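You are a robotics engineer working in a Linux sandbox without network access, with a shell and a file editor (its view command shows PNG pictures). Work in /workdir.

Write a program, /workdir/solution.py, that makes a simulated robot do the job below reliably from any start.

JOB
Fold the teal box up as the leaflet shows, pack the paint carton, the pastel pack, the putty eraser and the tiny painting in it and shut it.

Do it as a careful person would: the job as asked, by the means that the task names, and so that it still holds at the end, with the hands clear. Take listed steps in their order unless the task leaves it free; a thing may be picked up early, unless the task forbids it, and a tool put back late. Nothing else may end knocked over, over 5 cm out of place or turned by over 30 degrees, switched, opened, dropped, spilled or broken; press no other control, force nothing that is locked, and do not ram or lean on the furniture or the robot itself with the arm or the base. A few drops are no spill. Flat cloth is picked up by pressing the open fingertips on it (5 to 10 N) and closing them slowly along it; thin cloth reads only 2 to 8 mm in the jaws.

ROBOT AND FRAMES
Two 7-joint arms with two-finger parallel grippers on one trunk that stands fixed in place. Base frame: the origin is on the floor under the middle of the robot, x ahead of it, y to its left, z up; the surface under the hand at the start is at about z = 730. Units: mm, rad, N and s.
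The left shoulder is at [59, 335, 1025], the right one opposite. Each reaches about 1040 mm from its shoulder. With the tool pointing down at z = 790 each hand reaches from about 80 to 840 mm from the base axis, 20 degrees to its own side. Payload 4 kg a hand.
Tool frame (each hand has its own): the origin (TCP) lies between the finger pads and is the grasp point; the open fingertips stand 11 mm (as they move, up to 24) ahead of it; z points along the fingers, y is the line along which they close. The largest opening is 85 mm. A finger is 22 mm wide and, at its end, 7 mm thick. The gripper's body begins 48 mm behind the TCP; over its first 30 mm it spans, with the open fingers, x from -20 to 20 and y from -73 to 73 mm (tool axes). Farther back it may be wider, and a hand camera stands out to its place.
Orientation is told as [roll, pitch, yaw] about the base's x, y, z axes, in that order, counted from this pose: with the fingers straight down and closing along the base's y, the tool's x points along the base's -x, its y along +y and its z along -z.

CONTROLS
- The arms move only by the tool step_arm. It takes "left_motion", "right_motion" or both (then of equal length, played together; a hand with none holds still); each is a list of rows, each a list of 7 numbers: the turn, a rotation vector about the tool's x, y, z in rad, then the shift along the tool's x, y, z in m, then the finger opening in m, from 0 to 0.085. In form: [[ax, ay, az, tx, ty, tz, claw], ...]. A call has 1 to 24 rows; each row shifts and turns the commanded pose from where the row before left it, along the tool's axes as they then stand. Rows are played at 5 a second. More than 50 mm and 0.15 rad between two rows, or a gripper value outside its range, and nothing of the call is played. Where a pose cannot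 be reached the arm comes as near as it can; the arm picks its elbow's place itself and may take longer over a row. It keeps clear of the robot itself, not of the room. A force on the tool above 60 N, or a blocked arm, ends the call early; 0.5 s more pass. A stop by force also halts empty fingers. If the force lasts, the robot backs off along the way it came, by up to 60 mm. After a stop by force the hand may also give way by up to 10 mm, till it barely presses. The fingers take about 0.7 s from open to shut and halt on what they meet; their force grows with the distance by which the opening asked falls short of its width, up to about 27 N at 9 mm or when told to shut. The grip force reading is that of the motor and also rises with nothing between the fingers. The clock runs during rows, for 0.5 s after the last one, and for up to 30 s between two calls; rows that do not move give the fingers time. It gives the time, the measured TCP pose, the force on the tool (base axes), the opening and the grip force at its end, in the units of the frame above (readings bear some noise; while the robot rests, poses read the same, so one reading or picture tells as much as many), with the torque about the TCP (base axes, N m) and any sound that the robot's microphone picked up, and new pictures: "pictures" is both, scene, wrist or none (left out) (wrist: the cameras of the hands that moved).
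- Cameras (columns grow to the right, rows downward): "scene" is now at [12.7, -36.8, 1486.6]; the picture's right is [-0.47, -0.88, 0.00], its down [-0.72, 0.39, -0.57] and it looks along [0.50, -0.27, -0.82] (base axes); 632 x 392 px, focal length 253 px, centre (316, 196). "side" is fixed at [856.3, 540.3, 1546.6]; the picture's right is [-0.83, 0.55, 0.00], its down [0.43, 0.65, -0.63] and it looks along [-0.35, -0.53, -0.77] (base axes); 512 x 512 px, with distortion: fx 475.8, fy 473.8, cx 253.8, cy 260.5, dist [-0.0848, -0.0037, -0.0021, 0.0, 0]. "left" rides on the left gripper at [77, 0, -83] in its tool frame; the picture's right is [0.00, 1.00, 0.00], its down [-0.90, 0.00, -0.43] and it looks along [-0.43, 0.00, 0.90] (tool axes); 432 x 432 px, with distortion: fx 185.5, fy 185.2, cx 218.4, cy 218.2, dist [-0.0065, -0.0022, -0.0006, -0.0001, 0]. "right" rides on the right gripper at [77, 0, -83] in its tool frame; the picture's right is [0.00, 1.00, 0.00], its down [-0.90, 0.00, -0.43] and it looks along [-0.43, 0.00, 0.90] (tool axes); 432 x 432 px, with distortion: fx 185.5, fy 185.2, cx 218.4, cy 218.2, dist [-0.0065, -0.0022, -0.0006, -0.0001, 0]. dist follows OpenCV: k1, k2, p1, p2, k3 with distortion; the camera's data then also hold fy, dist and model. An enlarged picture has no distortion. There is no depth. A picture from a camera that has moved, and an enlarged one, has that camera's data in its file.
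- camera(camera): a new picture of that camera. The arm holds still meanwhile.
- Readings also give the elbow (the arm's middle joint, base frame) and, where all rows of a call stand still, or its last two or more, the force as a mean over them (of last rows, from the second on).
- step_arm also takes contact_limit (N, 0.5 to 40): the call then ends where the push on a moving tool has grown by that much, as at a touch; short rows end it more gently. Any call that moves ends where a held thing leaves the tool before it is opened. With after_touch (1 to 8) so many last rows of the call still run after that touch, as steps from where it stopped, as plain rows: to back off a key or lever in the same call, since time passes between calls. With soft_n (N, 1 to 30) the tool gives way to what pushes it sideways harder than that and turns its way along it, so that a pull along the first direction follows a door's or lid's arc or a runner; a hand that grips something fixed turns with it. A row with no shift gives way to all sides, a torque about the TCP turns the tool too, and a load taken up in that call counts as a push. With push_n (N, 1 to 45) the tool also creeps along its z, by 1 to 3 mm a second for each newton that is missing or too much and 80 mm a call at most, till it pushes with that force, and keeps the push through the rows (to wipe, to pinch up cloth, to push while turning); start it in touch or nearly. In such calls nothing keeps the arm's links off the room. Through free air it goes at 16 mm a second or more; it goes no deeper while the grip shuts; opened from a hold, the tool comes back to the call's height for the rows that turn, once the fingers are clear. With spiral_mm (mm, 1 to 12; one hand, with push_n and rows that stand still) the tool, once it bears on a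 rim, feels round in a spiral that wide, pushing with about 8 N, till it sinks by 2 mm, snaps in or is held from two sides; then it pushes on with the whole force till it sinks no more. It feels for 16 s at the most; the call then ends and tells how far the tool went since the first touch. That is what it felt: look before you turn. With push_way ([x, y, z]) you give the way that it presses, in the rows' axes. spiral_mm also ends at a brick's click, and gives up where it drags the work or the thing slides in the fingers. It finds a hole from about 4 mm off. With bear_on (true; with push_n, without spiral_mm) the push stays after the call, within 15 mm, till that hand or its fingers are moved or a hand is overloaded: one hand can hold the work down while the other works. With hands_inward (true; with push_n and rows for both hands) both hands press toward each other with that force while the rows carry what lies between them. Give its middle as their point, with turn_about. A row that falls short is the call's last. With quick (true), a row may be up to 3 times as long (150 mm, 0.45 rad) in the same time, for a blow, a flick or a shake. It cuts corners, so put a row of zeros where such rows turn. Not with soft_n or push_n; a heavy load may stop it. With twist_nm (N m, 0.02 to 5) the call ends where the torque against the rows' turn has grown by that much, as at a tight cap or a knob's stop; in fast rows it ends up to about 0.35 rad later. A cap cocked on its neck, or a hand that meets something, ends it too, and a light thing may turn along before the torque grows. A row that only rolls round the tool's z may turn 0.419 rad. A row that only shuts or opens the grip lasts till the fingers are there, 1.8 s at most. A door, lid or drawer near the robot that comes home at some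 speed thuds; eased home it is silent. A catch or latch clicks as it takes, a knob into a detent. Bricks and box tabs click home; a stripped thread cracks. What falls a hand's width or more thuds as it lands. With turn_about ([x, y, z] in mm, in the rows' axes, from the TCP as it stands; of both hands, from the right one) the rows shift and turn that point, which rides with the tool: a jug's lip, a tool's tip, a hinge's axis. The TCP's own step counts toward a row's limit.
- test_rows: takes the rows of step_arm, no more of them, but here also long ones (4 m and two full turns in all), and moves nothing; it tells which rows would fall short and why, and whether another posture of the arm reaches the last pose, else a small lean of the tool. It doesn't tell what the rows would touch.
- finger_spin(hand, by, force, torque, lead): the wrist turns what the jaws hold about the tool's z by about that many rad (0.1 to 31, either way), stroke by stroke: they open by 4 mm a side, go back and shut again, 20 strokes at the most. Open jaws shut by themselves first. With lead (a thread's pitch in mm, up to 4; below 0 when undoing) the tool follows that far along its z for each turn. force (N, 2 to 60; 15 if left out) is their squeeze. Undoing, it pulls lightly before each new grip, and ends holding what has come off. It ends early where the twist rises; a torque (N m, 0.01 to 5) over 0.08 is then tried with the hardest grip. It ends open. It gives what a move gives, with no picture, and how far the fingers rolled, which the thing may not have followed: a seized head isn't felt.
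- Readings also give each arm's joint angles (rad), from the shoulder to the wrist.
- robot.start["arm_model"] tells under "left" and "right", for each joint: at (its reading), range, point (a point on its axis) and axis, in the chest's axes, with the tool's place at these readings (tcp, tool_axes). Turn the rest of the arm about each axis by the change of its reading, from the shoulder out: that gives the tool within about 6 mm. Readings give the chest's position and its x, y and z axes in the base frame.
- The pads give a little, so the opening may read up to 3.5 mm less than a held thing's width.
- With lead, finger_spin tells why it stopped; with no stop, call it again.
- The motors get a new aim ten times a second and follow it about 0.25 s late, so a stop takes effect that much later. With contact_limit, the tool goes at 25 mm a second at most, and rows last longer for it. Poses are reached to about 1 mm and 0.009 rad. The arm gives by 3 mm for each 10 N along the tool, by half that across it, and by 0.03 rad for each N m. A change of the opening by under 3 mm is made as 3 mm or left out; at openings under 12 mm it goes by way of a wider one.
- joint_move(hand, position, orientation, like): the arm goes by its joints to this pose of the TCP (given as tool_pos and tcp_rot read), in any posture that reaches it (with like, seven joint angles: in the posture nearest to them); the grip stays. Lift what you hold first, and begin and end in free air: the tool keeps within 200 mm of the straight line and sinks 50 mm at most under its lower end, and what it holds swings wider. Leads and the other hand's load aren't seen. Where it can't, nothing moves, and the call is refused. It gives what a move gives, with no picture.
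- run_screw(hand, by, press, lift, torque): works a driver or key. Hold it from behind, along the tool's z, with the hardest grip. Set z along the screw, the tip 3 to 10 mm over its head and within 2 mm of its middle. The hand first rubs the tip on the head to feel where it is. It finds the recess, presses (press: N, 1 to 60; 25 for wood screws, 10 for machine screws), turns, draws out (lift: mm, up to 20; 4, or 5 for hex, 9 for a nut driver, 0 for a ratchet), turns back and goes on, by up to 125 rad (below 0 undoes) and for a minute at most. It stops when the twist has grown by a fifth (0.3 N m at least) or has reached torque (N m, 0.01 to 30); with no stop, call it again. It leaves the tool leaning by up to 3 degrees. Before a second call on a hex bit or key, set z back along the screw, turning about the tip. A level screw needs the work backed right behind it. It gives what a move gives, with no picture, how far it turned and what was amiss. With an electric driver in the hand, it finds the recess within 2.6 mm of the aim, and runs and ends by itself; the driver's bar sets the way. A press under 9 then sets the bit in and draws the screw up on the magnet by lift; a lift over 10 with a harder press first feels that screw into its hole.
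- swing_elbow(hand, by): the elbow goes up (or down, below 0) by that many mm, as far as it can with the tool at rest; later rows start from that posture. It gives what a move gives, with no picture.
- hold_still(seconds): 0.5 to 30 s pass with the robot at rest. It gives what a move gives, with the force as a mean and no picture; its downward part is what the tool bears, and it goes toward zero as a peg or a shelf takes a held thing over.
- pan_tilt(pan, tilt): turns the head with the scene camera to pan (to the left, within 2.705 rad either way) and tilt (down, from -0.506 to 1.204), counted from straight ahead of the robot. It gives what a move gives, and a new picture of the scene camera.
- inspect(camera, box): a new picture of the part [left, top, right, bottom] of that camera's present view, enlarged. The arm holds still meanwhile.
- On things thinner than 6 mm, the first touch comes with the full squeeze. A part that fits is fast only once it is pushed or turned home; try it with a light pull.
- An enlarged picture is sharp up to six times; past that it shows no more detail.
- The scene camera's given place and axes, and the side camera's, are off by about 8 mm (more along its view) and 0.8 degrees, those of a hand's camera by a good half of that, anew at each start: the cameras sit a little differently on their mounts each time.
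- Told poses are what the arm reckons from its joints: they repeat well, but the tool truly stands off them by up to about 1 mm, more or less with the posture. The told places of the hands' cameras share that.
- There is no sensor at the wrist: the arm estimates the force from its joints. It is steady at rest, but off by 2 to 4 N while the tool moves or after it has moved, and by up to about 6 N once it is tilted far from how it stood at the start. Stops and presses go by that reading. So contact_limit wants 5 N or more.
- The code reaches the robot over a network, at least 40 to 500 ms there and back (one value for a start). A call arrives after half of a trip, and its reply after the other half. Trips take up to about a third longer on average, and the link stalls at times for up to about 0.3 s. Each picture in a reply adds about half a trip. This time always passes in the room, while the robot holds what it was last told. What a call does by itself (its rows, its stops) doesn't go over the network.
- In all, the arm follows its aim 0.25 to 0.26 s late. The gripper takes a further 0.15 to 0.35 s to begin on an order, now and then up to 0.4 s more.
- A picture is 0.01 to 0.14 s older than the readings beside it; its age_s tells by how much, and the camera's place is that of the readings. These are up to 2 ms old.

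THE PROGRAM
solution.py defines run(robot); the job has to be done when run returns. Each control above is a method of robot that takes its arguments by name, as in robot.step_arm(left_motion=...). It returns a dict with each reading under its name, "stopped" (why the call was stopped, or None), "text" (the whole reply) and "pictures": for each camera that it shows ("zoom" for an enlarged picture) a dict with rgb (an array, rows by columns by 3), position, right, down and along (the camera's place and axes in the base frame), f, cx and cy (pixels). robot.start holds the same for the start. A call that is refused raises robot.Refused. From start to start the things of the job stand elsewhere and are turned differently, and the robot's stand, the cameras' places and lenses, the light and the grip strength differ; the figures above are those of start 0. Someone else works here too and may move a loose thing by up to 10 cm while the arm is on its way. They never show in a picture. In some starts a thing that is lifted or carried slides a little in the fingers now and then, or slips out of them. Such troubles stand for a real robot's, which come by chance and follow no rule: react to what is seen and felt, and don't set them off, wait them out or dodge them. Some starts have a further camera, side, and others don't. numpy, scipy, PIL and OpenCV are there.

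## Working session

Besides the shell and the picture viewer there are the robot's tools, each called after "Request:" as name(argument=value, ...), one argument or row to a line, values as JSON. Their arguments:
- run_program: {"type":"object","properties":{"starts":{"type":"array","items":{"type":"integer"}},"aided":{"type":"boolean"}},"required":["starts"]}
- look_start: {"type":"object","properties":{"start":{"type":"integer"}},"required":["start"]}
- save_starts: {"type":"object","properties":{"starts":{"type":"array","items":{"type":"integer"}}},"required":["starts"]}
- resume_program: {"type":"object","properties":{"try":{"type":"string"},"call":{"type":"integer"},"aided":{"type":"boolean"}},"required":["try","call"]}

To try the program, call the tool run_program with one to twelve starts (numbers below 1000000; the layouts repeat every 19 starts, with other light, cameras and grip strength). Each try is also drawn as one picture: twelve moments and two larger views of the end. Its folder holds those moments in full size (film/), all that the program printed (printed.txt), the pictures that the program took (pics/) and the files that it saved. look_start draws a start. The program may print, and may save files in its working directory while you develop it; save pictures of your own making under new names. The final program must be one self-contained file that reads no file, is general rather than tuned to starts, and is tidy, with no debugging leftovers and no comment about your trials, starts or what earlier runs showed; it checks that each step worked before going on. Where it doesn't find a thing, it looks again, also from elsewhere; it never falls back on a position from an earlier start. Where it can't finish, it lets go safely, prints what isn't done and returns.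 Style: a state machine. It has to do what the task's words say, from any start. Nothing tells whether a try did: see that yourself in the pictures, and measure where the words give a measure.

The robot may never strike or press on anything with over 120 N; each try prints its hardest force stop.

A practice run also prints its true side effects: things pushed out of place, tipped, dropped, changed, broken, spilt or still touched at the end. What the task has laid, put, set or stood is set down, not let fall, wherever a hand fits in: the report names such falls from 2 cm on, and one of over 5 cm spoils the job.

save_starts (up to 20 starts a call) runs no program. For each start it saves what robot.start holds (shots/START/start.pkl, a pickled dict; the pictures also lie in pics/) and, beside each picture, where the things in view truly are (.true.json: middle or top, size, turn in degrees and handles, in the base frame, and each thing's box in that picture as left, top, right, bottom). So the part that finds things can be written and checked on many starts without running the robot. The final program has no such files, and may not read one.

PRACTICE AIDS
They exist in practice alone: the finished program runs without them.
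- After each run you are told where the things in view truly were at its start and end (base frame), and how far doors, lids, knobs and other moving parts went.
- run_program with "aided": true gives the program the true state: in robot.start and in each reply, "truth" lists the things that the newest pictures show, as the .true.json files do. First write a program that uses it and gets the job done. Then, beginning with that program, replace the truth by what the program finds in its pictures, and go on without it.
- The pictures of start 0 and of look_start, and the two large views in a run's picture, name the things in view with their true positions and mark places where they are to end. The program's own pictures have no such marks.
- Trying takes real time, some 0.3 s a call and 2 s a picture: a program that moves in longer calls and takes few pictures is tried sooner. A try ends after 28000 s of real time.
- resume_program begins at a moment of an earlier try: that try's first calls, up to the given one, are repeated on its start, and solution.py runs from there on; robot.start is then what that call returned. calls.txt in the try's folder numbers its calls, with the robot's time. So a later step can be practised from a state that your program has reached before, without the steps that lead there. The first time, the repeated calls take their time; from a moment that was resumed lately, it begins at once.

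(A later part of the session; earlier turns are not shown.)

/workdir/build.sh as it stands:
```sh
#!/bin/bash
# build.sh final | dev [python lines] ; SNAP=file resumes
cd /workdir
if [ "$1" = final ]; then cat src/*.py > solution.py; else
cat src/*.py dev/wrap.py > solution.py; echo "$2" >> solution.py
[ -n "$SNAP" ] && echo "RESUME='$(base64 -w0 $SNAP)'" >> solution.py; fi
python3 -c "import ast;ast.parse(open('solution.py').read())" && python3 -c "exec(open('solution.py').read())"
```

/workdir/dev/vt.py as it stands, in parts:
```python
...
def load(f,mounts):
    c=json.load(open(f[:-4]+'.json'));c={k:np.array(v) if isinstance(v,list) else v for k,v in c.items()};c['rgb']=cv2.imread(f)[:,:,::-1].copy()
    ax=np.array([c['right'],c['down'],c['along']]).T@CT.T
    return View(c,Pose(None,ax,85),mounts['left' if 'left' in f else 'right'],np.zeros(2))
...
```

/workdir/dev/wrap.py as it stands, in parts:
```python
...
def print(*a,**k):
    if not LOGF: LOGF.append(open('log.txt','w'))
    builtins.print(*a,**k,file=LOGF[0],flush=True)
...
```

```bash
cd /workdir; ls dev; ls runs | tail -5; ls pics | head -30; cat dev/wrap.py
```

```text
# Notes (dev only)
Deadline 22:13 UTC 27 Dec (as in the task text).
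dry.py
e1.py
e10.py
e11.py
e12.py
e13.py
e14.py
e15.py
e16.py
e17.py
e18.py
e2.py
e3.py
e4.py
e5.py
e6.py
e7.py
e8.py
e9.py
kin.py
lib0.py
lib1.py
lib2.py
lib2_ok.py
sub.py
t1.py
t10.py
t11.py
t12.py
t13.py
t14.py
t2.py
t3.py
t4.py
t5.py
t6.py
t7.py
t8.py
t9.py
vt.py
wrap.py
x1.py
y1.py
z1.py
z2.py
z3.py
z4.py
z5.py
z6.py
064_start115
064_start117
064_start120
064_start121
064_start124
all.png
f106.png
l0.png
l1.png
l2.png
m.png
s0.png
t10.png
t12.png
t13.png
t4.png
t8.png
top.png


# ================= DEV WRAPPER
import pickle, base64, traceback, zlib, builtins
LOGF=[]
def print(*a,**k):
    if not LOGF: LOGF.append(open('log.txt','w'))
    builtins.print(*a,**k,file=LOGF[0],flush=True)
np.set_printoptions(precision=1, suppress=True, linewidth=200)
PIV={'back wall':(0,81.5),'front wall':(0,-81.6),'right side':(101.5,0),'left side':(-101.5,0)}
TN={'lid flap':'flap','left lid wing':'left wing','right lid wing':'right wing'}
AB=lambda n:{'lid':'LID','flap':'FL'}.get(n) or ''.join(w[0] for w in n.split()).upper()+('g' if 'wing' in n else '')
class D: truth={};ang={};frame=None;log=[];old={};rob=None;ncall=0;things={}
def absorb(r):
    th={x['name']:x for x in r.get('truth',[])};D.truth=th
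    for n,x in th.items():
        if 'now' in x: D.ang[TN.get(n[9:],n[9:])]=x['now']
        if n in THINGS: D.things[n]=x
    D.frame=None
    if 'teal box' in th:
        b=th['teal box'];P=[b['centre'][:2]];M=[(0,0)]
        for n,m in PIV.items():
            if 'teal box '+n in th: P.append(th['teal box '+n]['pivot'][:2]);M.append(m)
        P=np.array(P);M=np.array(M,float);yaw=b['yaw']
        if len(P)>2:
            p=P-P.mean(0);m=M-M.mean(0);yaw=np.degrees(np.arctan2((m[:,0]*p[:,1]-m[:,1]*p[:,0]).sum(),(m*p).sum()))
        D.frame=Frame(*(P.mean(0)-turn(Z,yaw)[:2,:2]@M.mean(0)),yaw,730)
def changes():
    s=' '.join(f'{AB(n)}={a:.0f}' for n,a in D.ang.items() if abs(a-D.old.get(n,0))>1.5)
    D.old.update({n:a for n,a in D.ang.items() if abs(a-D.old.get(n,0))>1.5});return s
class Spy:
    def __init__(s,r): s._r=r;s.start=r.start;s.Refused=r.Refused
    def __getattr__(s,n):
        f=getattr(s._r,n)
        def g(**k):
            D.ncall+=1
            try: r=f(**k)
            except s.Refused as e: print('\n   REFUSED',D.ncall,n,str(e)[:200]);raise
            if 'truth' in r and r.get('pictures'): absorb(r)
            if r.get('stopped') and 'as much as' not in r['stopped'] and ('left the tool' not in r['stopped'] or D.state in('pick','put')): print('\n   STOP',D.ncall,r['stopped'][:150])
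            for l in r['text'].split('\n'):
                if l and n not in('camera','inspect') and not l.startswith(('time','left_','right_','chest','head','left joints','right joints','stopped','stops so')): print('\n   NOTE',D.ncall,l[:200])
            return r
        return g
_view=Eyes.view;_track=Eyes.track;_measure=Eyes.measure;_spot=Eyes.spot
def view(s,hand):
    v=_view(s,hand)
    D.log.append(dict(call=D.ncall,hand=hand,cam={k:(x if k!='rgb' else cv2.imencode('.png',x)[1]) for k,x in v.camera.items()},tool=tuple(s.rig.pose(hand)),mount=v.mount.copy(),est=(*s.box.frame.origin,s.box.frame.yaw),angles=dict(s.box.angles),true=None if D.frame is None else (*D.frame.origin,D.frame.yaw),tang=dict(D.ang),things=dict(D.things),state=D.state))
    return v
def err(f):
    return 'no truth' if D.frame is None else f'err {D.frame.from_base(f.origin)[:2]} {wrap(f.yaw-D.frame.yaw):.1f}'
def track(s,v,unknown=()):
    D.log[-1]['unknown']=dict(unknown)
    f0=s.box.frame;ok=_track(s,v,unknown);f=s.box.frame
    print(f'\n  #{D.ncall} {"" if ok else "FAIL "}sh {max(fit_frame([v],s.box,unknown=x,reaches=(3,))[1] for x in ((),unknown)):.2f} mv {f0.from_base(f.origin)[:2]} {err(f)} | {changes()} |',end='')
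    return ok
def measure(s,v,name,*a,**k):
    _measure(s,v,name,*a,**k);fresh='teal box '+{b:a for a,b in TN.items()}.get(name,name) in D.truth
    print(f' {AB(name)} {s.box.angles[name]:.0f}/{D.ang.get(name,0):.0f}{"" if fresh else "?"}',end='')
_fit=fit_thing;_find=find_thing
def terr(name,f):
    t=D.things.get(name)
    return '' if f is None or t is None else f"e{f.from_base([*t['centre'][:2],0])[:2]} {wrap(f.yaw-t['yaw'],180):.0f}{'' if name in D.truth else '?'}"
def find_thing(*a):
    D.quiet=True;r=_find(*a);D.quiet=False;D.q=max(D.q,r[1]);return r
def fit_thing(v,th,f0,*a):
    f,q=_fit(v,th,f0,*a)
    if not D.quiet: n=[k for k in THINGS if THINGS[k] is th][0];print(f' [{n[:6]} q{q:.2f} off{f0.from_base(f.origin)[:2]} {terr(n,f)}]',end='')
    return f,q
D.quiet=False
def spot(s,views,name,least):
    D.q=0;ok=_spot(s,views,name,least)
    if ok or least<0.6: print(f' <{name[:6]} q{D.q:.2f} {terr(name,s.things[name]) if ok else "MISS"}>',end='')
    return ok
Eyes.view=view;Eyes.track=track;Eyes.measure=measure;Eyes.spot=spot
def show(rig,fr,tag):
    print(f'\n  {tag:>11} #{D.ncall}',*(f"{h[0]} {fr.from_base(rig.fingertips(h))} F{rig.force(h)@fr.axes} w{rig.width(h):.0f} el{rig.state[h+'_elbow'][1]:.0f} |" for h in(L,R)),end=' ')
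def traced(name):
    f=getattr(Folder,name)
    def g(s,*a,**k):
        r=f(s,*a,**k);show(s.rig,s.frame,name)
        if PEEK and name in PEEK: D.rob.camera(camera='scene');print(changes(),'' if D.frame is None else s.frame.from_base(D.frame.origin)[:2],end='')
        return r
    setattr(Folder,name,g)
_lift=Folder.lift
def lift(s,hand,name,axes,angle):
    play=s.rig.play;out=PANELS[name].out;h=PANELS[name].hinge;log=[]
    def spy(*a,**k):
        r=play(*a,**k);t=s.frame.from_base(s.rig.fingertips(hand));F=s.rig.force(hand)@s.frame.axes
        log.append(f'({(t-h)@out-span(name)-lead(axes,-out):.1f},{t[2]:.1f} F{F@out:.0f},{F[2]:.0f})');return r
    s.rig.play=spy
    try: _lift(s,hand,name,axes,angle)
    finally: del s.rig.play
    if LIFTLOG: print('\n   lift',*log[1:-1],end='')
Folder.lift=lift;LIFTLOG=True
def tracep(name):
    f=getattr(Packer,name)
    def g(s,*a,**k):
        print(f' ({name} z{s.rig.fingertips(R)[2]-730:.1f} w{s.rig.width(R):.1f} g{s.rig.state["right_gripper_force"]:.0f})',end='');return f(s,*a,**k)
    setattr(Packer,name,g)
tracep('leave');tracep('check_grip')
def snapshot(job):
    e=job.eyes;f=lambda fr:(*fr.origin[:2],fr.yaw,fr.origin[2])
    return zlib.compress(pickle.dumps(dict(job={k:v for k,v in vars(job).items() if k not in('rig','eyes','folder','packer')},mounts=e.mounts,frame=f(e.box.frame),angles=e.box.angles,things={n:f(x) for n,x in e.things.items()},room=None if e.room is None else {k:(v.astype(np.int16) if isinstance(v,np.ndarray) else v) for k,v in vars(e.room).items()},w={h:job.rig.aim[h].width for h in(L,R)},ang=D.ang,ncall=D.ncall,state=D.state)))
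def restore(job,blob):
    d=pickle.loads(zlib.decompress(base64.b64decode(blob)));e=job.eyes;vars(job).update(d['job']);e.mounts=d['mounts'];e.box=Box(Frame(*d['frame']),d['angles']);e.things={n:Frame(*x) for n,x in d['things'].items()}
    if d['room']: e.room=Room.__new__(Room);vars(e.room).update({k:(v.astype(float) if isinstance(v,np.ndarray) else v) for k,v in d['room'].items()})
    for h in(L,R): job.rig.aim[h]=job.rig.aim[h]._replace(width=d['w'][h])
    D.ang=d['ang'];D.ncall=d['ncall'];return d['state']
def run(robot):
    D.rob=robot=Spy(robot);absorb(robot.start)
    for n in TRACE: traced(n)
    job=Job(robot);D.state='survey'
    if RESUME: D.state=restore(job,RESUME)
    try:
        while D.state not in('done',STOP_AT):
            open(f'snap_{D.ncall:04d}_{D.state}.bin','wb').write(snapshot(job))
            print(f'\n== {D.state} #{D.ncall} t{job.rig.state["time"]:.0f}',end='')
            if job.visits[D.state]>MAXV: break
            D.state=job.step(D.state)
        open(f'snap_{D.ncall:04d}_{D.state}.bin','wb').write(snapshot(job))
    except GiveUp as e: print('\nGIVEUP',e);job.hands_off()
    except Exception: print('\n'+'\n'.join(l for l in traceback.format_exc().split('\n') if '^^' not in l)[-700:])
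    print('\nEND',D.state,f'#{D.ncall} t{job.rig.state["time"]:.0f}',' '.join(f'{AB(n)}={a:.0f}' for n,a in D.ang.items()))
    pickle.dump(D.log,open('views.pkl','wb'))
    t=open('log.txt').read();builtins.print(t[t.rindex('\nEND')+1:].strip(),'|',' '.join(f'{k}{v}' for k,v in job.visits.items()),'| stops',t.count('STOP '),'err' if 'File "' in t else '',*re.findall('GIVEUP.*',t))
AID_FRAME=AID_ANGLE=True;RESUME=None;STOP_AT=None;MAXV=14
TRACE='pinch raise_front roll_front seat_front press_front raise_back push_back leave_back roll_lid tuck_flap press_lid'.split()
PEEK='roll_front seat_front press_front raise_back push_back roll_lid tuck_flap'.split()
```

```bash
cd /workdir; python3 -c "
from PIL import Image
for n in ['l0','l1','l2']:
    print(n, Image.open(f'pics/{n}.png').size)
"; ls runs | head -20; ls runs/064_start124 | head -20; cat runs/064_start124/log.txt | cut -c1-260 | tail -90
```

```text
l0 (864, 864)
l1 (1728, 1296)
l2 (1728, 864)
002_start0
003_start0
004_start0
005_start0
006_start0
007_start0
008_start0
009_start0
010_start0
011_start0
012_start0
013_start0
014_start0
015_start0
016_start0
017_start0
018_start0
019_start5
020_start0
021_start0
calls.txt
film
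film.png
log.txt
pics
printed.txt
snap_0000_survey.bin
snap_0031_place.bin
snap_0040_place.bin
snap_0040_sides.bin
snap_0059_sides.bin
snap_0068_sides.bin
snap_0089_sides.bin
snap_0098_front_ears.bin
snap_0098_sides.bin
snap_0127_front_ears.bin
snap_0145_front_ears.bin
snap_0145_front_wall.bin
snap_0159_front_wall.bin
snap_0170_front_wall.bin
  #109 sh 0.90 mv [ 0.2 -0.2] err [-0.1  0.3] -0.0 |  |
  #118 sh 0.90 mv [ 0.4 -0.2] err [0.2 0.3] 0.2 | RS=68 RFE=84 | RS 68/68 RFE 84/84
  #127 sh 0.88 mv [-0.1  0.1] err [0.2 0.5] 0.2 | RS=85 | RS 84/85
== front_ears #127 t296
  #136 sh 0.91 mv [0.  0.1] err [0.2 0.6] 0.2 | LS=77 LFE=86 | LS 77/77 LFE 87/86
  #145 sh 0.93 mv [ 0.5 -0.1] err [0.5 0.7] 0.2 | LS=88 | LS 88/88
== front_ears #145 t349
== front_wall #145 t349
   lift (6.1,0.3 F1,3) (-0.4,0.3 F8,7) (-1.1,0.3 F11,4) (-1.8,0.3 F16,5) (-2.6,0.5 F17,3) (-3.0,0.4 F19,4) (-3.4,0.4 F19,2) (-53.7,46.2 F4,16)
  #159 sh 0.94 mv [-0.2  2.4] err [0.2 0.7] 0.0 |  | IW 34/-0?
== front_wall #159 t372
        pinch #164 l [ 1.6 50.   8.8] F[-0.8  3.8 39.1] w86 el460 | r [   0.9 -137.3   12.2] F[ 1. -4.  3.] w3 el-89 | 
  raise_front #168 l [ 1.6 49.9  8.8] F[-0.6  3.8 38.9] w86 el460 | r [ -0.1 -98.8 124.1] F[ 1.4 -0.6 -0.9] w50 el-16 | 
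  #170 sh 0.93 mv [ 0.5 -0.3] err [0.7 0.8] 0.3 | FW=36 WT=2 | FW 44/36 IW 34/-0?
== front_wall #170 t396
== roll #170 t396
   roll_front #177 l [ 1.3 50.   8.8] F[-0.4  3.4 38.8] w86 el460 | r [ 45.9 -78.1  17.4] F[ 1.6 -3.5  7.5] w12 el-52 | LFE=90 FW=91 WT=50 RS=87 IW=124 RFE=90 [-0.7 -1. ]
   NOTE 187 heard: click, click

   seat_front #190 l [-49.5 -76.6  78.7] F[-0.1  1.1 -1.2] w0 el199 | r [ 44.2 -76.7  79.4] F[ 0.6 -1.7  0.7] w30 el-68 | WT=88 RS=89 IW=91 [-5.   3.6]
== tabs #192 t452
  #194 sh 0.93 mv [-4.3  4.2] err [0.6 0.6] 0.2 |  | FW 86/89
  press_front #200 l [  3.  395.4 261.1] F[ 1.3 -0.4 -1. ] w85 el413 | r [ -5.5 -79.6  81.1] F[ 0.2 -1.7  1.1] w0 el-19 |  [-5.2 -2.4]
  #203 sh 0.93 mv [-3.8 -2. ] err [1.4 0.4] 0.4 |  | FW 86/89
== back_ears #203 t479
  #206 sh 0.83 mv [-1.3 -0.5] err [ 0.  -0.1] 0.2 |  |
  #210 sh 0.86 mv [0.3 0.1] err [ 0.  -0.2] 0.1 |  |
  #219 sh 0.84 mv [0.7 0.5] err [0.7 0.3] 0.1 | RBE=88 | RBE 88/88
== back_ears #219 t522
  #228 sh 0.80 mv [0.1 0.3] err [0.6 0.6] 0.1 | LBE=87 | LBE 87/87
== back_ears #228 t550
== wings #228 t550
  #234 sh 0.91 mv [-1.7 -2.2] err [0.6 0.4] 0.4 |  |
  #238 sh 0.96 mv [0.5 1. ] err [1.  0.1] 0.0 |  |
   lift (6.1,0.2 F3,-1) (-1.6,0.2 F5,1) (-2.3,0.9 F12,-3) (-3.4,2.1 F14,-4) (-5.8,2.6 F18,-2) (-7.3,3.7 F18,-2) (-9.2,3.6 F20,-1) (-10.1,3.6 F19,-1) (-10.5,3.8 F20,-1) (-37.0,37.6 F10,8)
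  #252 sh 0.97 mv [-7.6  0.6] err [0.9 0.3] 0.2 | RWg=34 | RWg 27/34
== wings #252 t593
  #261 sh 0.98 mv [-0.1  0. ] err [0.6 0.3] 0.3 | RWg=93 | RWg 92/93
== wings #261 t625
  #268 sh 0.90 mv [ 0.5 -3.3] err [0.3 0.3] 0.5 |  |
  #272 sh 0.90 mv [-0.8  0.4] err [-0.6  0.2] -0.3 |  |
   lift (5.7,0.7 F-2,-2) (-0.3,0.9 F5,3) (-0.2,1.0 F10,3) (-2.5,1.4 F13,0) (-3.8,1.8 F13,0) (-4.9,2.0 F16,2) (-4.9,2.8 F14,-2) (-6.6,3.2 F16,-2) (-36.4,39.9 F5,9)
  #285 sh 0.88 mv [4.1 0.8] err [-0.5  0.3] -0.0 | LWg=37 | LWg 33/37
== wings #285 t664
  #294 sh 0.89 mv [ 0.  -0.1] err [-0.4  0.3] 0.0 | LWg=93 | LWg 94/93
== wings #294 t694
== flap #294 t694
  #301 sh 0.91 mv [-3.6 -4.8] err [0.4 0.2] 0.4 |  |
  #305 sh 0.84 mv [0.  0.5] err [0.5 0.4] 0.3 |  |
   lift (5.0,0.2 F1,-2) (-1.4,0.1 F5,2) (-1.9,0.1 F9,1) (-2.9,1.5 F14,-1) (-4.0,1.4 F16,0) (-5.0,2.2 F17,-0) (-6.0,3.2 F19,-1) (-46.9,34.7 F-0,-0)
  #317 sh 0.86 mv [-0.1 -2.4] err [0.3 0.5] 0.1 |  | FL 1/0
== flap #317 t731
   lift (5.1,0.2 F0,2) (-1.2,0.0 F4,2) (-1.8,0.1 F9,2) (-2.2,0.1 F13,3) (-3.2,0.2 F18,1) (-41.0,39.1 F4,18)
  #327 sh 0.81 mv [0.7 0.1] err [0.9 0.9] 0.2 | FL=43 | FL 42/43
== flap #327 t748
== back_wall #327 t748
  #334 sh 0.78 mv [-1.4 -1.7] err [0.1 0.2] -0.0 |  |
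  #338 sh 0.76 mv [0.7 0.3] err [0.4 0.4] 0.3 |  |
        pinch #341 l [ -0.2 282.2  13.5] F[1.9 2.6 1.2] w3 el489 | r [  0.2 -25.    7.6] F[-2.1 -3.2 28.8] w86 el-72 | 
   raise_back #346 l [ -0.5 255.2 168. ] F[ 0.9  0.1 -1.7] w60 el472 | r [  0.5 -24.5   7.4] F[-1.4 -2.4 28.4] w86 el-72 | FL=48 [-0.2  0.1]
    push_back #352 l [ 0.1 82.5 59.1] F[0.  4.8 4.7] w0 el578 | r [  1.4 -27.9   7.5] F[-0.4 -5.8 30.9] w86 el-72 | LBE=89 BW=82 LID=28 [ 0.3 -4.2]
   leave_back #355 l [  1.  340.5 149.1] F[1.1 1.1 0.2] w0 el525 | r [  1.4 -27.5   7.5] F[-0.5 -5.1 30.6] w86 el-72 | 
  #362 sh 0.77 mv [ 1.2 -4.6] err [ 1.3 -0.5] -0.1 | LBE=87 LID=16 | BW 38/82? LID 15/16
== back_wall #362 t835
== pack #362 t835
  #364 sh 0.81 mv [-0.3  0.1] err [ 1.  -0.4] -0.1 |  | BW 39/82? LID 15/16
== pick #364 t837 <paint  q0.81 e[ 0.7 -0.1] 0>
== put #369 t849 (check_grip z41.9 w28.1 g34) [paint  q0.40 off[ 0. -1.] e[0.9 0.8] 1] (leave z9.2 w28.1 g34)
== pack #377 t865
  #379 sh 0.77 mv [0.4 0.2] err [ 1.4 -0.2] -0.1 | BW=40 | BW 38/40? LID 16/16 [paint  q0.90 off[1.  0.5] e[-1.3 -1.4] -1]
== pick #379 t869 <tiny p q0.67 e[0.3 1. ] 0> <pastel q0.87 e[ 1.4 -0.7] 0>
== put #384 t880 (check_grip z40.4 w48.1 g34) [pastel q0.45 off[ 0.  -0.5] e[ 0.9 -0.3] 1] (leave z8.9 w48.1 g33)
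== pack #392 t896
  #394 sh 0.77 mv [-0.1 -0.2] err [ 1.3 -0.4] -0.0 |  | BW 38/40? LID 16/16 [paint  q0.85 off[1.5 2. ] e[-1.5 -1. ] 1] [pastel q0.84 off[-0.5 -0.5] e[-0.9  1.1] 0]
== pick #394 t900 <tiny p q0.88 e[-1.3  0.9] -0> <putty  q0.69 e[-0.7 -0.2] 3>
== put #399 t910 (check_grip z40.9 w46.0 g34) [putty  q0.48 off[ 2. -3.] e[-1.7  2.7] -0] (leave z8.7 w45.5 g34)
== pack #407 t928
  #409 sh 0.77 mv [0.1 0.2] err [ 1.2 -0.3] 0.3 |  | BW 38/40? LID 16/16 [paint  q0.88 off[0.4 3. ] e[-0.7 -1.9] -0] [pastel q0.72 off[-3.5 -0.1] e[1.9 0.7] 1] [putty  q0.65 off[-1.5  1. ] e[ 0.5 -2.6] 1]
== pick #409 t932 <tiny p q0.84 e[-0.3 -1. ] 0>
== put #414 t943 (check_grip z40.3 w69.9 g34) [tiny p q0.57 off[ 0.6 -3.5] e[-0.3  0.8] 0] (leave z9.6 w69.9 g34)
== pack #422 t960
  #424 sh 0.75 mv [-0.  -0.2] err [ 1.1 -0.5] 0.2 |  | BW 38/40? LID 16/16 [paint  q0.88 off[0.4 3.5] e[-0.7 -2.4] 0] [pastel q0.54 off[-4.5  0.9] e[ 3.1 -1.4] 2] [putty  q0.63 off[-1.5  2. ] e[ 0.5 -3.4] 1] [tiny p q0.62 off[2.5 1.1] e[-1. -1.] 1]
== shut #424 t962
    push_back #430 l [-0.8 83.5 59.2] F[-2.1  3.6  1.2] w0 el574 | r [  0.7 -92.4  37.1] F[ 0.3 -0.4  2.7] w0 el-108 | LBE=89 BW=87 LID=24 [-1.   0.9]
     roll_lid #433 l [ 0.2 48.2 58.2] F[-0.3  1.8 -0.7] w82 el346 | r [  0.8 -93.   37.6] F[ 1.  -1.9  2.2] w0 el-108 | BW=90 LID=69 RBE=90 [-1.  -0.1]
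  #438 sh 0.89 mv [-1.1 -0.5] err [-0.3  0.6] 0.1 |  | LID 69/69
    tuck_flap #450 l [ 0.3 46.1 45.1] F[1.8 0.5 1.4] w78 el223 | r [ -0.2 -92.6  54.3] F[ 0.8 -0.1 -0.4] w0 el-30 | BW=87 LID=92 WT=86 FL=87 IW=93 [ 1.1 -0.6]
    press_lid #456 l [  0.2  66.2 104.1] F[ 1.6  0.9 -1.7] w77 el245 | r [  0.7 -55.6 109.4] F[-1.3 -0.8  0.5] w0 el-35 | 
  #459 sh 0.75 mv [ 2.5 -0.3] err [1.3 0.2] 0.4 | LID=94 FL=86 | LID 90/94
END done #460 t1046 LBE=89 LS=89 BW=88 LWg=93 LFE=90 LID=94 FW=89 WT=86 RBE=89 RS=89 FL=86 IW=94 RFE=90 RWg=93
```

View /workdir/pics/l0.png

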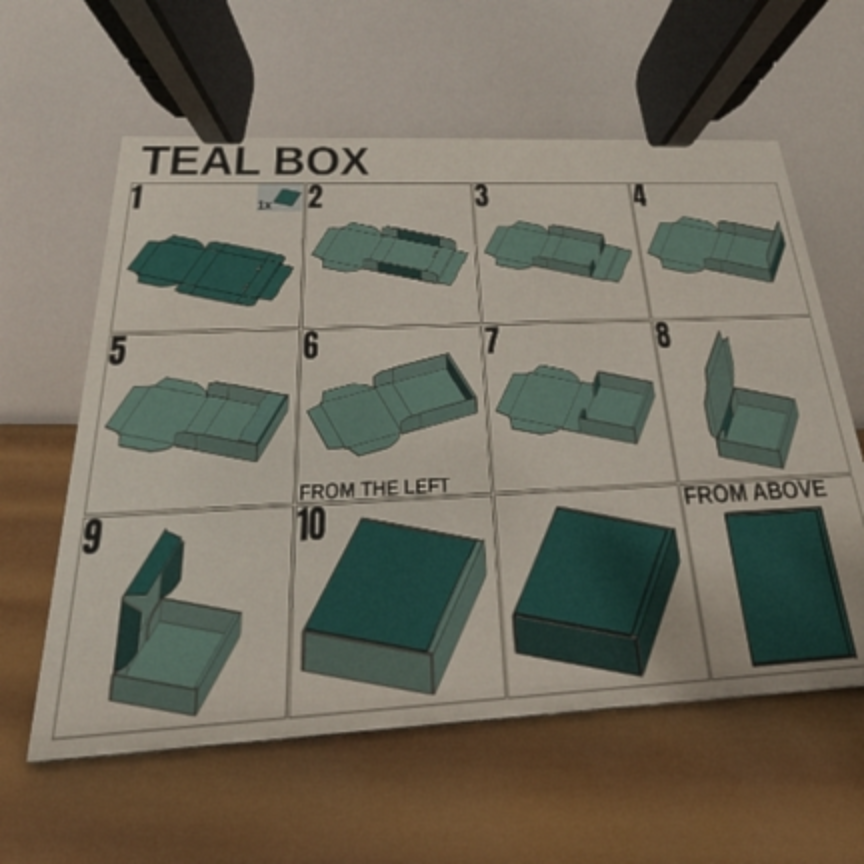

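```bash
cd /workdir
./build.sh final; python3 - <<'E'
import pickle,glob,numpy as np
seen={}
for d in sorted(glob.glob('runs/06*')):
    try: V=pickle.load(open(d+'/views.pkl','rb'))
    except Exception as e: continue
    w=[v for v in V if v['state']=='back_wall']
    if w: seen[int(d.split('start')[1])%19]=(d[5:],np.round(w[-1]['est']).astype(int)[[0,1,3]].tolist())
for k in sorted(seen): print(k,*seen[k])
E
python3 -c "
import json
for t in json.load(open('/workdir/start0/pics/000_scene.true.json')) if False else []: pass
"; ls shots | head -3; python3 - <<'E'
import json,glob
f=sorted(glob.glob('/workdir/shots/*/pics/*scene*.true.json'))[0]
t=json.load(open(f)); t=t if isinstance(t,list) else t.get('things',t)
for x in t:
    if 'wing' in x['name'] or 'leaflet' in x['name']: print(x)
E
cat dev/dry.py
```

```text
1 064_start115 [457, 91, 0]
2 063_start97 [406, -19, -1]
3 064_start117 [446, 64, -1]
4 063_start99 [496, 131, 0]
5 063_start100 [542, 66, -1]
6 064_start120 [413, 138, -11]
7 064_start121 [446, 65, -2]
8 060_start46 [454, 68, -1]
9 060_start47 [447, 64, -1]
10 064_start124 [449, 65, -1]
11 063_start106 [363, 24, 0]
12 063_start107 [451, 57, 0]
13 063_start51 [458, 56, 360]
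14 060_start52 [462, 98, 0]
15 061_start53 [446, 33, -1]
16 061_start54 [458, 63, -1]
17 061_start55 [454, 58, 0]
18 061_start56 [449, 64, -1]
0
1
10
{'name': 'teal box right lid wing', 'centre': [659.0, 285.0, 731.0], 'handles': [[675.0, 292.0, 731.0]], 'moves': 'turns', 'axis': [-0.22, -0.98, 0.0], 'pivot': [641.0, 286.0, 731.0], 'now': 0.0, 'shut_open': [90.0, 0.0], 'box': [121, 216, 166, 233]}
{'name': 'teal box left lid wing', 'centre': [434.0, 335.0, 731.0], 'handles': [[423.0, 348.0, 731.0]], 'moves': 'turns', 'axis': [0.22, 0.98, 0.0], 'pivot': [451.0, 328.0, 731.0], 'now': 0.0, 'shut_open': [90.0, 0.0], 'box': [110, 278, 162, 304]}
import sys,os,pickle,time
exec(''.join(open('/workdir/src/'+f).read() for f in sorted(os.listdir('/workdir/src'))))
np.set_printoptions(precision=2,suppress=True,linewidth=200)
st=pickle.load(open('/workdir/shots/0/start.pkl','rb'));AM=st['arm_model'];CH=np.array(st['chest position'])
M={h:{k:np.array(v,float) for k,v in AM[h].items() if k in('point','axis','at','range','tcp','tool_axes')} for h in (L,R)}
for m in M.values():
    m['axis']/=np.linalg.norm(m['axis'],axis=1,keepdims=True)
    m['K']=np.array([np.cross(np.eye(3),a) for a in m['axis']]);m['K2']=m['K']@m['K']
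    u,_,v=np.linalg.svd(m['tool_axes'].T);m['T']=u@v
I3=np.eye(3)
def fk(h,q):
    m=M[h];d=q-m['at'];r=I3+np.sin(d)[:,None,None]*m['K']+(1-np.cos(d))[:,None,None]*m['K2']
    Rm=I3;t=np.zeros(3);P=np.empty((7,3));A=np.empty((7,3))
    for i in range(7):
        p=m['point'][i];P[i]=Rm@p+t;A[i]=Rm@m['axis'][i];t=P[i]-Rm@r[i]@p;Rm=Rm@r[i]
    return Rm@m['tcp']+t+CH,Rm@m['T'],P+CH,A
def ik(h,q,p,Q,n=25):
    rg=M[h]['range'];q=np.array(q,float)
    for i in range(n):
        p0,Q0,P,A=fk(h,q);E=Q@Q0.T
        w=0.5*np.array([E[2,1]-E[1,2],E[0,2]-E[2,0],E[1,0]-E[0,1]]) if np.trace(E)>2.5 else Rotation.from_matrix(E).as_rotvec()
        e=np.concatenate([(p-p0)/1000,w*.3]);err=np.sqrt(e@e)*1000
        if err<0.5:break
        D=p0-P;J=np.vstack([np.array([A[:,1]*D[:,2]-A[:,2]*D[:,1],A[:,2]*D[:,0]-A[:,0]*D[:,2],A[:,0]*D[:,1]-A[:,1]*D[:,0]])/1000,A.T*.3])
        d=J.T@np.linalg.solve(J@J.T+1e-5*np.eye(6),e)
        stuck=((q<=rg[:,0])&(d<0))|((q>=rg[:,1])&(d>0))
        if stuck.any(): J[:,stuck]=0;d=J.T@np.linalg.solve(J@J.T+1e-4*np.eye(6),e)
        q=np.clip(q+d*min(1,.2/max(abs(d).max(),1e-9)),rg[:,0],rg[:,1])
    return q,err,P
def segd(a,b,c,d):
    t=np.linspace(0,1,9)[:,None];return np.linalg.norm((a+t*(b-a))[:,None]-(c+t*(d-c))[None],axis=2).min()
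class Fake:
    class Refused(Exception):pass
    def __init__(s):
        s.q={h:np.array(HOME_POSTURE[h]) for h in(L,R)};s.c={};s.w={L:85,R:85};s.bad={};s.P={};s.near={};s.elbow=0
        for h,y in((L,300),(R,-290)):
            s.c[h]=(vec(470,y,1000),down(90));s.q[h],_,s.P[h]=ik(h,s.q[h],*s.c[h],100)
        s.start=s.state()
    def state(s):
        d=dict(stopped=None,text='',time=0)
        for h in(L,R):
            d[h+'_tool_pos']=s.c[h][0];d[h+'_tcp_rot']=Rotation.from_matrix(s.c[h][1]@down(0).T).as_euler('xyz')
            d[h+'_width']=s.w[h]+(3 if s.tag()in('pinch','raise_front') else 18 if s.tag()=='take' else 0);d[h+'_wrist_force']=np.zeros(3)
        return d
    def tag(s,full=False):
        f=sys._getframe();names=[]
        while f:
            n=f.f_code.co_name;o=f.f_locals.get('self')
            if isinstance(o,(Folder,Packer,Job)) and n not in('step','follow','fold_flat'): names.append(n+(':'+''.join(w[0] for w in f.f_locals['name'].split()) if full and n in('lift','bend','swing_ear') else ''))
            f=f.f_back
        return '<'.join(names) if full else next((n for n in names if n!='travel'),'')
    def step_arm(s,**k):
        rows={h:k[h+'_motion'] for h in(L,R) if h+'_motion' in k}
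        for i in range(len(next(iter(rows.values())))):
            for h in rows:
                r=np.array(rows[h][i]);s.w[h]=r[6]*1000
                if not r[:6].any(): continue
                p,Q=s.c[h];s.c[h]=(p+Q@r[3:6]*1000,Q@Rotation.from_rotvec(r[:3]).as_matrix())
                s.q[h],e,s.P[h]=ik(h,s.q[h],*s.c[h]);rg=M[h]['range']
                if e>2:
                    t=h[0].upper()+' '+s.tag(True)+' j'+''.join(str(j+1) for j in range(7) if min(s.q[h][j]-rg[j,0],rg[j,1]-s.q[h][j])<1e-3);s.bad[t]=max(s.bad.get(t,0),e)
                s.elbow=min(s.elbow,s.P[R][3][1])
        return s.state()
    def hold_still(s,**k):return s.state()
    def joint_move(s,hand,position,orientation,like):
        s.c[hand]=(np.array(position),Rotation.from_euler('xyz',orientation).as_matrix()@down(0));s.q[hand],e,s.P[hand]=ik(hand,like,*s.c[hand],100)
        if e>2: s.bad['joint_move']=e
        return s.state()
def measure(s,v,name,lo,hi):
    a=s.box.angles;x=a[name]
    if 'ear' in name: x=-10 if hi<=0 else 86
    elif 'side' in name: x=(34 if x<20 else 86) if lo==0 else (84 if x<80 else 77)
    elif 'wing' in name: x=34 if x<20 else 93
    elif name=='front wall': x=40 if hi<70 else 89
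    elif name=='inner wall': x=40
    elif name=='flap': x=45
    elif name=='back wall': x=42
    elif name=='lid': x=x
    s.assume({name:x})
Eyes.view=lambda s,h:None;Eyes.track=lambda s,*a,**k:True;Eyes.measure=measure;Eyes.off_slot=lambda s,*a:0;Packer.check_grip=lambda s:None
if hasattr(Folder,'pinched'): Folder.pinched=lambda s:True
def pick(s):
    n=s.waiting()[0];s.eyes.things[n]=Frame(500,-300,20,730);t=THINGS[n];g=Grasp(t.grip_side,np.zeros(3),down(90-90*t.grip_side+180*t.grip_side))
    s.packer.take(n,g);return 'put'
Job.pick=pick
def dry(x,y,yaw):
    r=Fake();j=Job(r);j.eyes.box=Box(Frame(x,y,yaw,730));state='sides';j.eyes.room=Room.__new__(Room);j.eyes.room.from_tall=np.full(CELLS.shape[:2],99.)
    while state!='done': state=j.step(state)
    return r
def line(a):
    r=dry(*a);return f'{a} el{r.elbow:.0f} '+'; '.join(f'{k} {v:.0f}' for k,v in r.bad.items())
if __name__=='__main__':
    from multiprocessing import Pool
    with Pool(2) as p:
        for l in p.imap(line,eval(sys.argv[1])): print(l[:int(sys.argv[2]) if len(sys.argv)>2 else 400],flush=True)
```

Request:
run_program(
  starts=[130],
)

```text
start 130: the program ran to its end; ended at 1183 s after 485 calls; force stops 1, the hardest at 63 N; side effects: none; picture: runs/065_start130/film.png
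truly, at the start (base frame, mm): teal box middle [504.0, 48.0, 731.0], turned -15.0 degrees; paint carton middle [467.0, -209.0, 740.0], turned 176.0 degrees; teal box inside top [505.0, 49.0, 733.0], turned -15.0 degrees; pastel pack middle [721.0, -344.0, 739.0], turned 77.0 degrees; putty eraser middle [501.0, -344.0, 738.0], turned 78.0 degrees; tiny painting middle [408.0, -281.0, 738.0], turned 149.0 degrees; teal box left front ear middle [355.0, -22.0, 731.0], turned to -0.0 degrees (shut 90.0, open 0.0); teal box left side middle [383.0, 81.0, 731.0], turned to 0.0 degrees (shut 90.0, open 0.0); teal box front wall middle [476.0, -54.0, 731.0], turned to -0.0 degrees (shut 90.0, open 0.0); teal box wall top middle [469.0, -81.0, 731.0], turned to -0.0 degrees (shut 90.0, open 0.0); teal box inner wall middle [462.0, -106.0, 731.0], turned to -0.0 degrees (shut 90.0, open 0.0); teal box left back ear middle [412.0, 183.0, 731.0], turned to 0.0 degrees (shut 90.0, open 0.0); teal box back wall middle [533.0, 150.0, 731.0], turned to -0.0 degrees (shut 90.0, open 0.0); teal box right front ear middle [597.0, -89.0, 731.0], turned to -0.0 degrees (shut 90.0, open 0.0); teal box right side middle [626.0, 14.0, 731.0], turned to 0.0 degrees (shut 90.0, open 0.0); teal box left lid wing middle [449.0, 280.0, 731.0], turned to 0.0 degrees (shut 90.0, open 0.0)
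truly, at the end (base frame, mm): teal box middle [458.0, 60.0, 731.0], turned -1.0 degrees; paint carton middle [402.0, 63.0, 743.0], turned 87.0 degrees; teal box inside top [458.0, 62.0, 733.0], turned -1.0 degrees; pastel pack middle [458.0, 40.0, 742.0], turned 89.0 degrees; putty eraser middle [461.0, 103.0, 741.0], turned -1.0 degrees; tiny painting middle [516.0, 60.0, 741.0], turned -91.0 degrees; teal box wall top middle [457.0, -18.0, 779.0], turned to 91.4 degrees (shut 90.0, open 0.0); teal box front wall middle [457.0, -22.0, 756.0], turned to 89.4 degrees (shut 90.0, open 0.0); teal box inner wall middle [457.0, -15.0, 756.0], turned to 88.4 degrees (shut 90.0, open 0.0); teal box lid flap middle [457.0, -10.0, 757.0], turned to 85.6 degrees (shut 90.0, open 0.0); teal box right front ear middle [529.0, -19.0, 756.0], turned to 89.6 degrees (shut 90.0, open 0.0); teal box left front ear middle [384.0, -17.0, 756.0], turned to 89.6 degrees (shut 90.0, open 0.0); teal box lid middle [458.0, 67.0, 778.0], turned to 93.4 degrees (shut 90.0, open 0.0); teal box right lid wing middle [554.0, 63.0, 760.0], turned to 92.2 degrees (shut 90.0, open 0.0); teal box right side middle [560.0, 59.0, 756.0], turned to 89.6 degrees (shut 90.0, open 0.0); teal box left lid wing middle [363.0, 66.0, 760.0], turned to 94.7 degrees (shut 90.0, open 0.0)
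truly, parts that move: teal box left front ear turns from 90 (shut) to 0 (open) degrees: -0 at the start, -32.3 to 145.4 on the way, 89.6 at the end; teal box left side turns from 90 (shut) to 0 (open) degrees: 0 at the start, 0 to 147.7 on the way, 89.6 at the end; teal box front wall turns from 90 (shut) to 0 (open) degrees: -0 at the start, -0.1 to 90.7 on the way, 89.4 at the end; teal box wall top turns from 90 (shut) to 0 (open) degrees: -0 at the start, -0 to 93.5 on the way, 91.4 at the end; teal box inner wall turns from 90 (shut) to 0 (open) degrees: -0 at the start, -0 to 124 on the way, 88.4 at the end; teal box left back ear turns from 90 (shut) to 0 (open) degrees: 0 at the start, -32.3 to 146.7 on the way, 89.4 at the end; teal box back wall turns from 90 (shut) to 0 (open) degrees: -0 at the start, -1.1 to 90.5 on the way, 87.4 at the end; teal box right front ear turns from 90 (shut) to 0 (open) degrees: -0 at the start, -14.1 to 144 on the way, 89.6 at the end
```

```bash
cd /workdir; cp solution.py fallback_065.py; grep -n -i "force\|stop" runs/065_start130/calls.txt | head -5; sed -n 1,6p runs/065_start130/calls.txt | cut -c1-200; ls runs/065_start130/film | head -20; ls runs/064_start124/snap* | sed 's/.*snap_//' | tr '\n' ' '
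```

```text
1 1.6 s step_arm
2 2.4 s step_arm
3 3.9 s step_arm
4 4.8 s step_arm
5 11.9 s joint_move
6 15.6 s joint_move
00_0s.png
01_46s.png
02_88s.png
03_125s.png
04_181s.png
05_271s.png
06_351s.png
07_508s.png
08_704s.png
09_873s.png
10_1028s.png
11_1183s.png
0000_survey.bin 0031_place.bin 0040_place.bin 0040_sides.bin 0059_sides.bin 0068_sides.bin 0089_sides.bin 0098_front_ears.bin 0098_sides.bin 0127_front_ears.bin 0145_front_ears.bin 0145_front_wall.bin 0159_front_wall.bin 0170_front_wall.bin 0170_roll.bin 0192_tabs.bin 0203_back_ears.bin 0219_back_ears.bin 0228_back_ears.bin 0228_wings.bin 0252_wings.bin 0261_wings.bin 0285_wings.bin 0294_flap.bin 0294_wings.bin 0317_flap.bin 0327_back_wall.bin 0327_flap.bin 0362_back_wall.bin 0362_pack.bin 0364_pick.bin 0369_put.bin 0377_pack.bin 0379_pick.bin 0384_put.bin 0392_pack.bin 0394_pick.bin 0399_put.bin 0407_pack.bin 0409_pick.bin 0414_put.bin 0422_pack.bin 0424_shut.bin 0460_done.bin 
```

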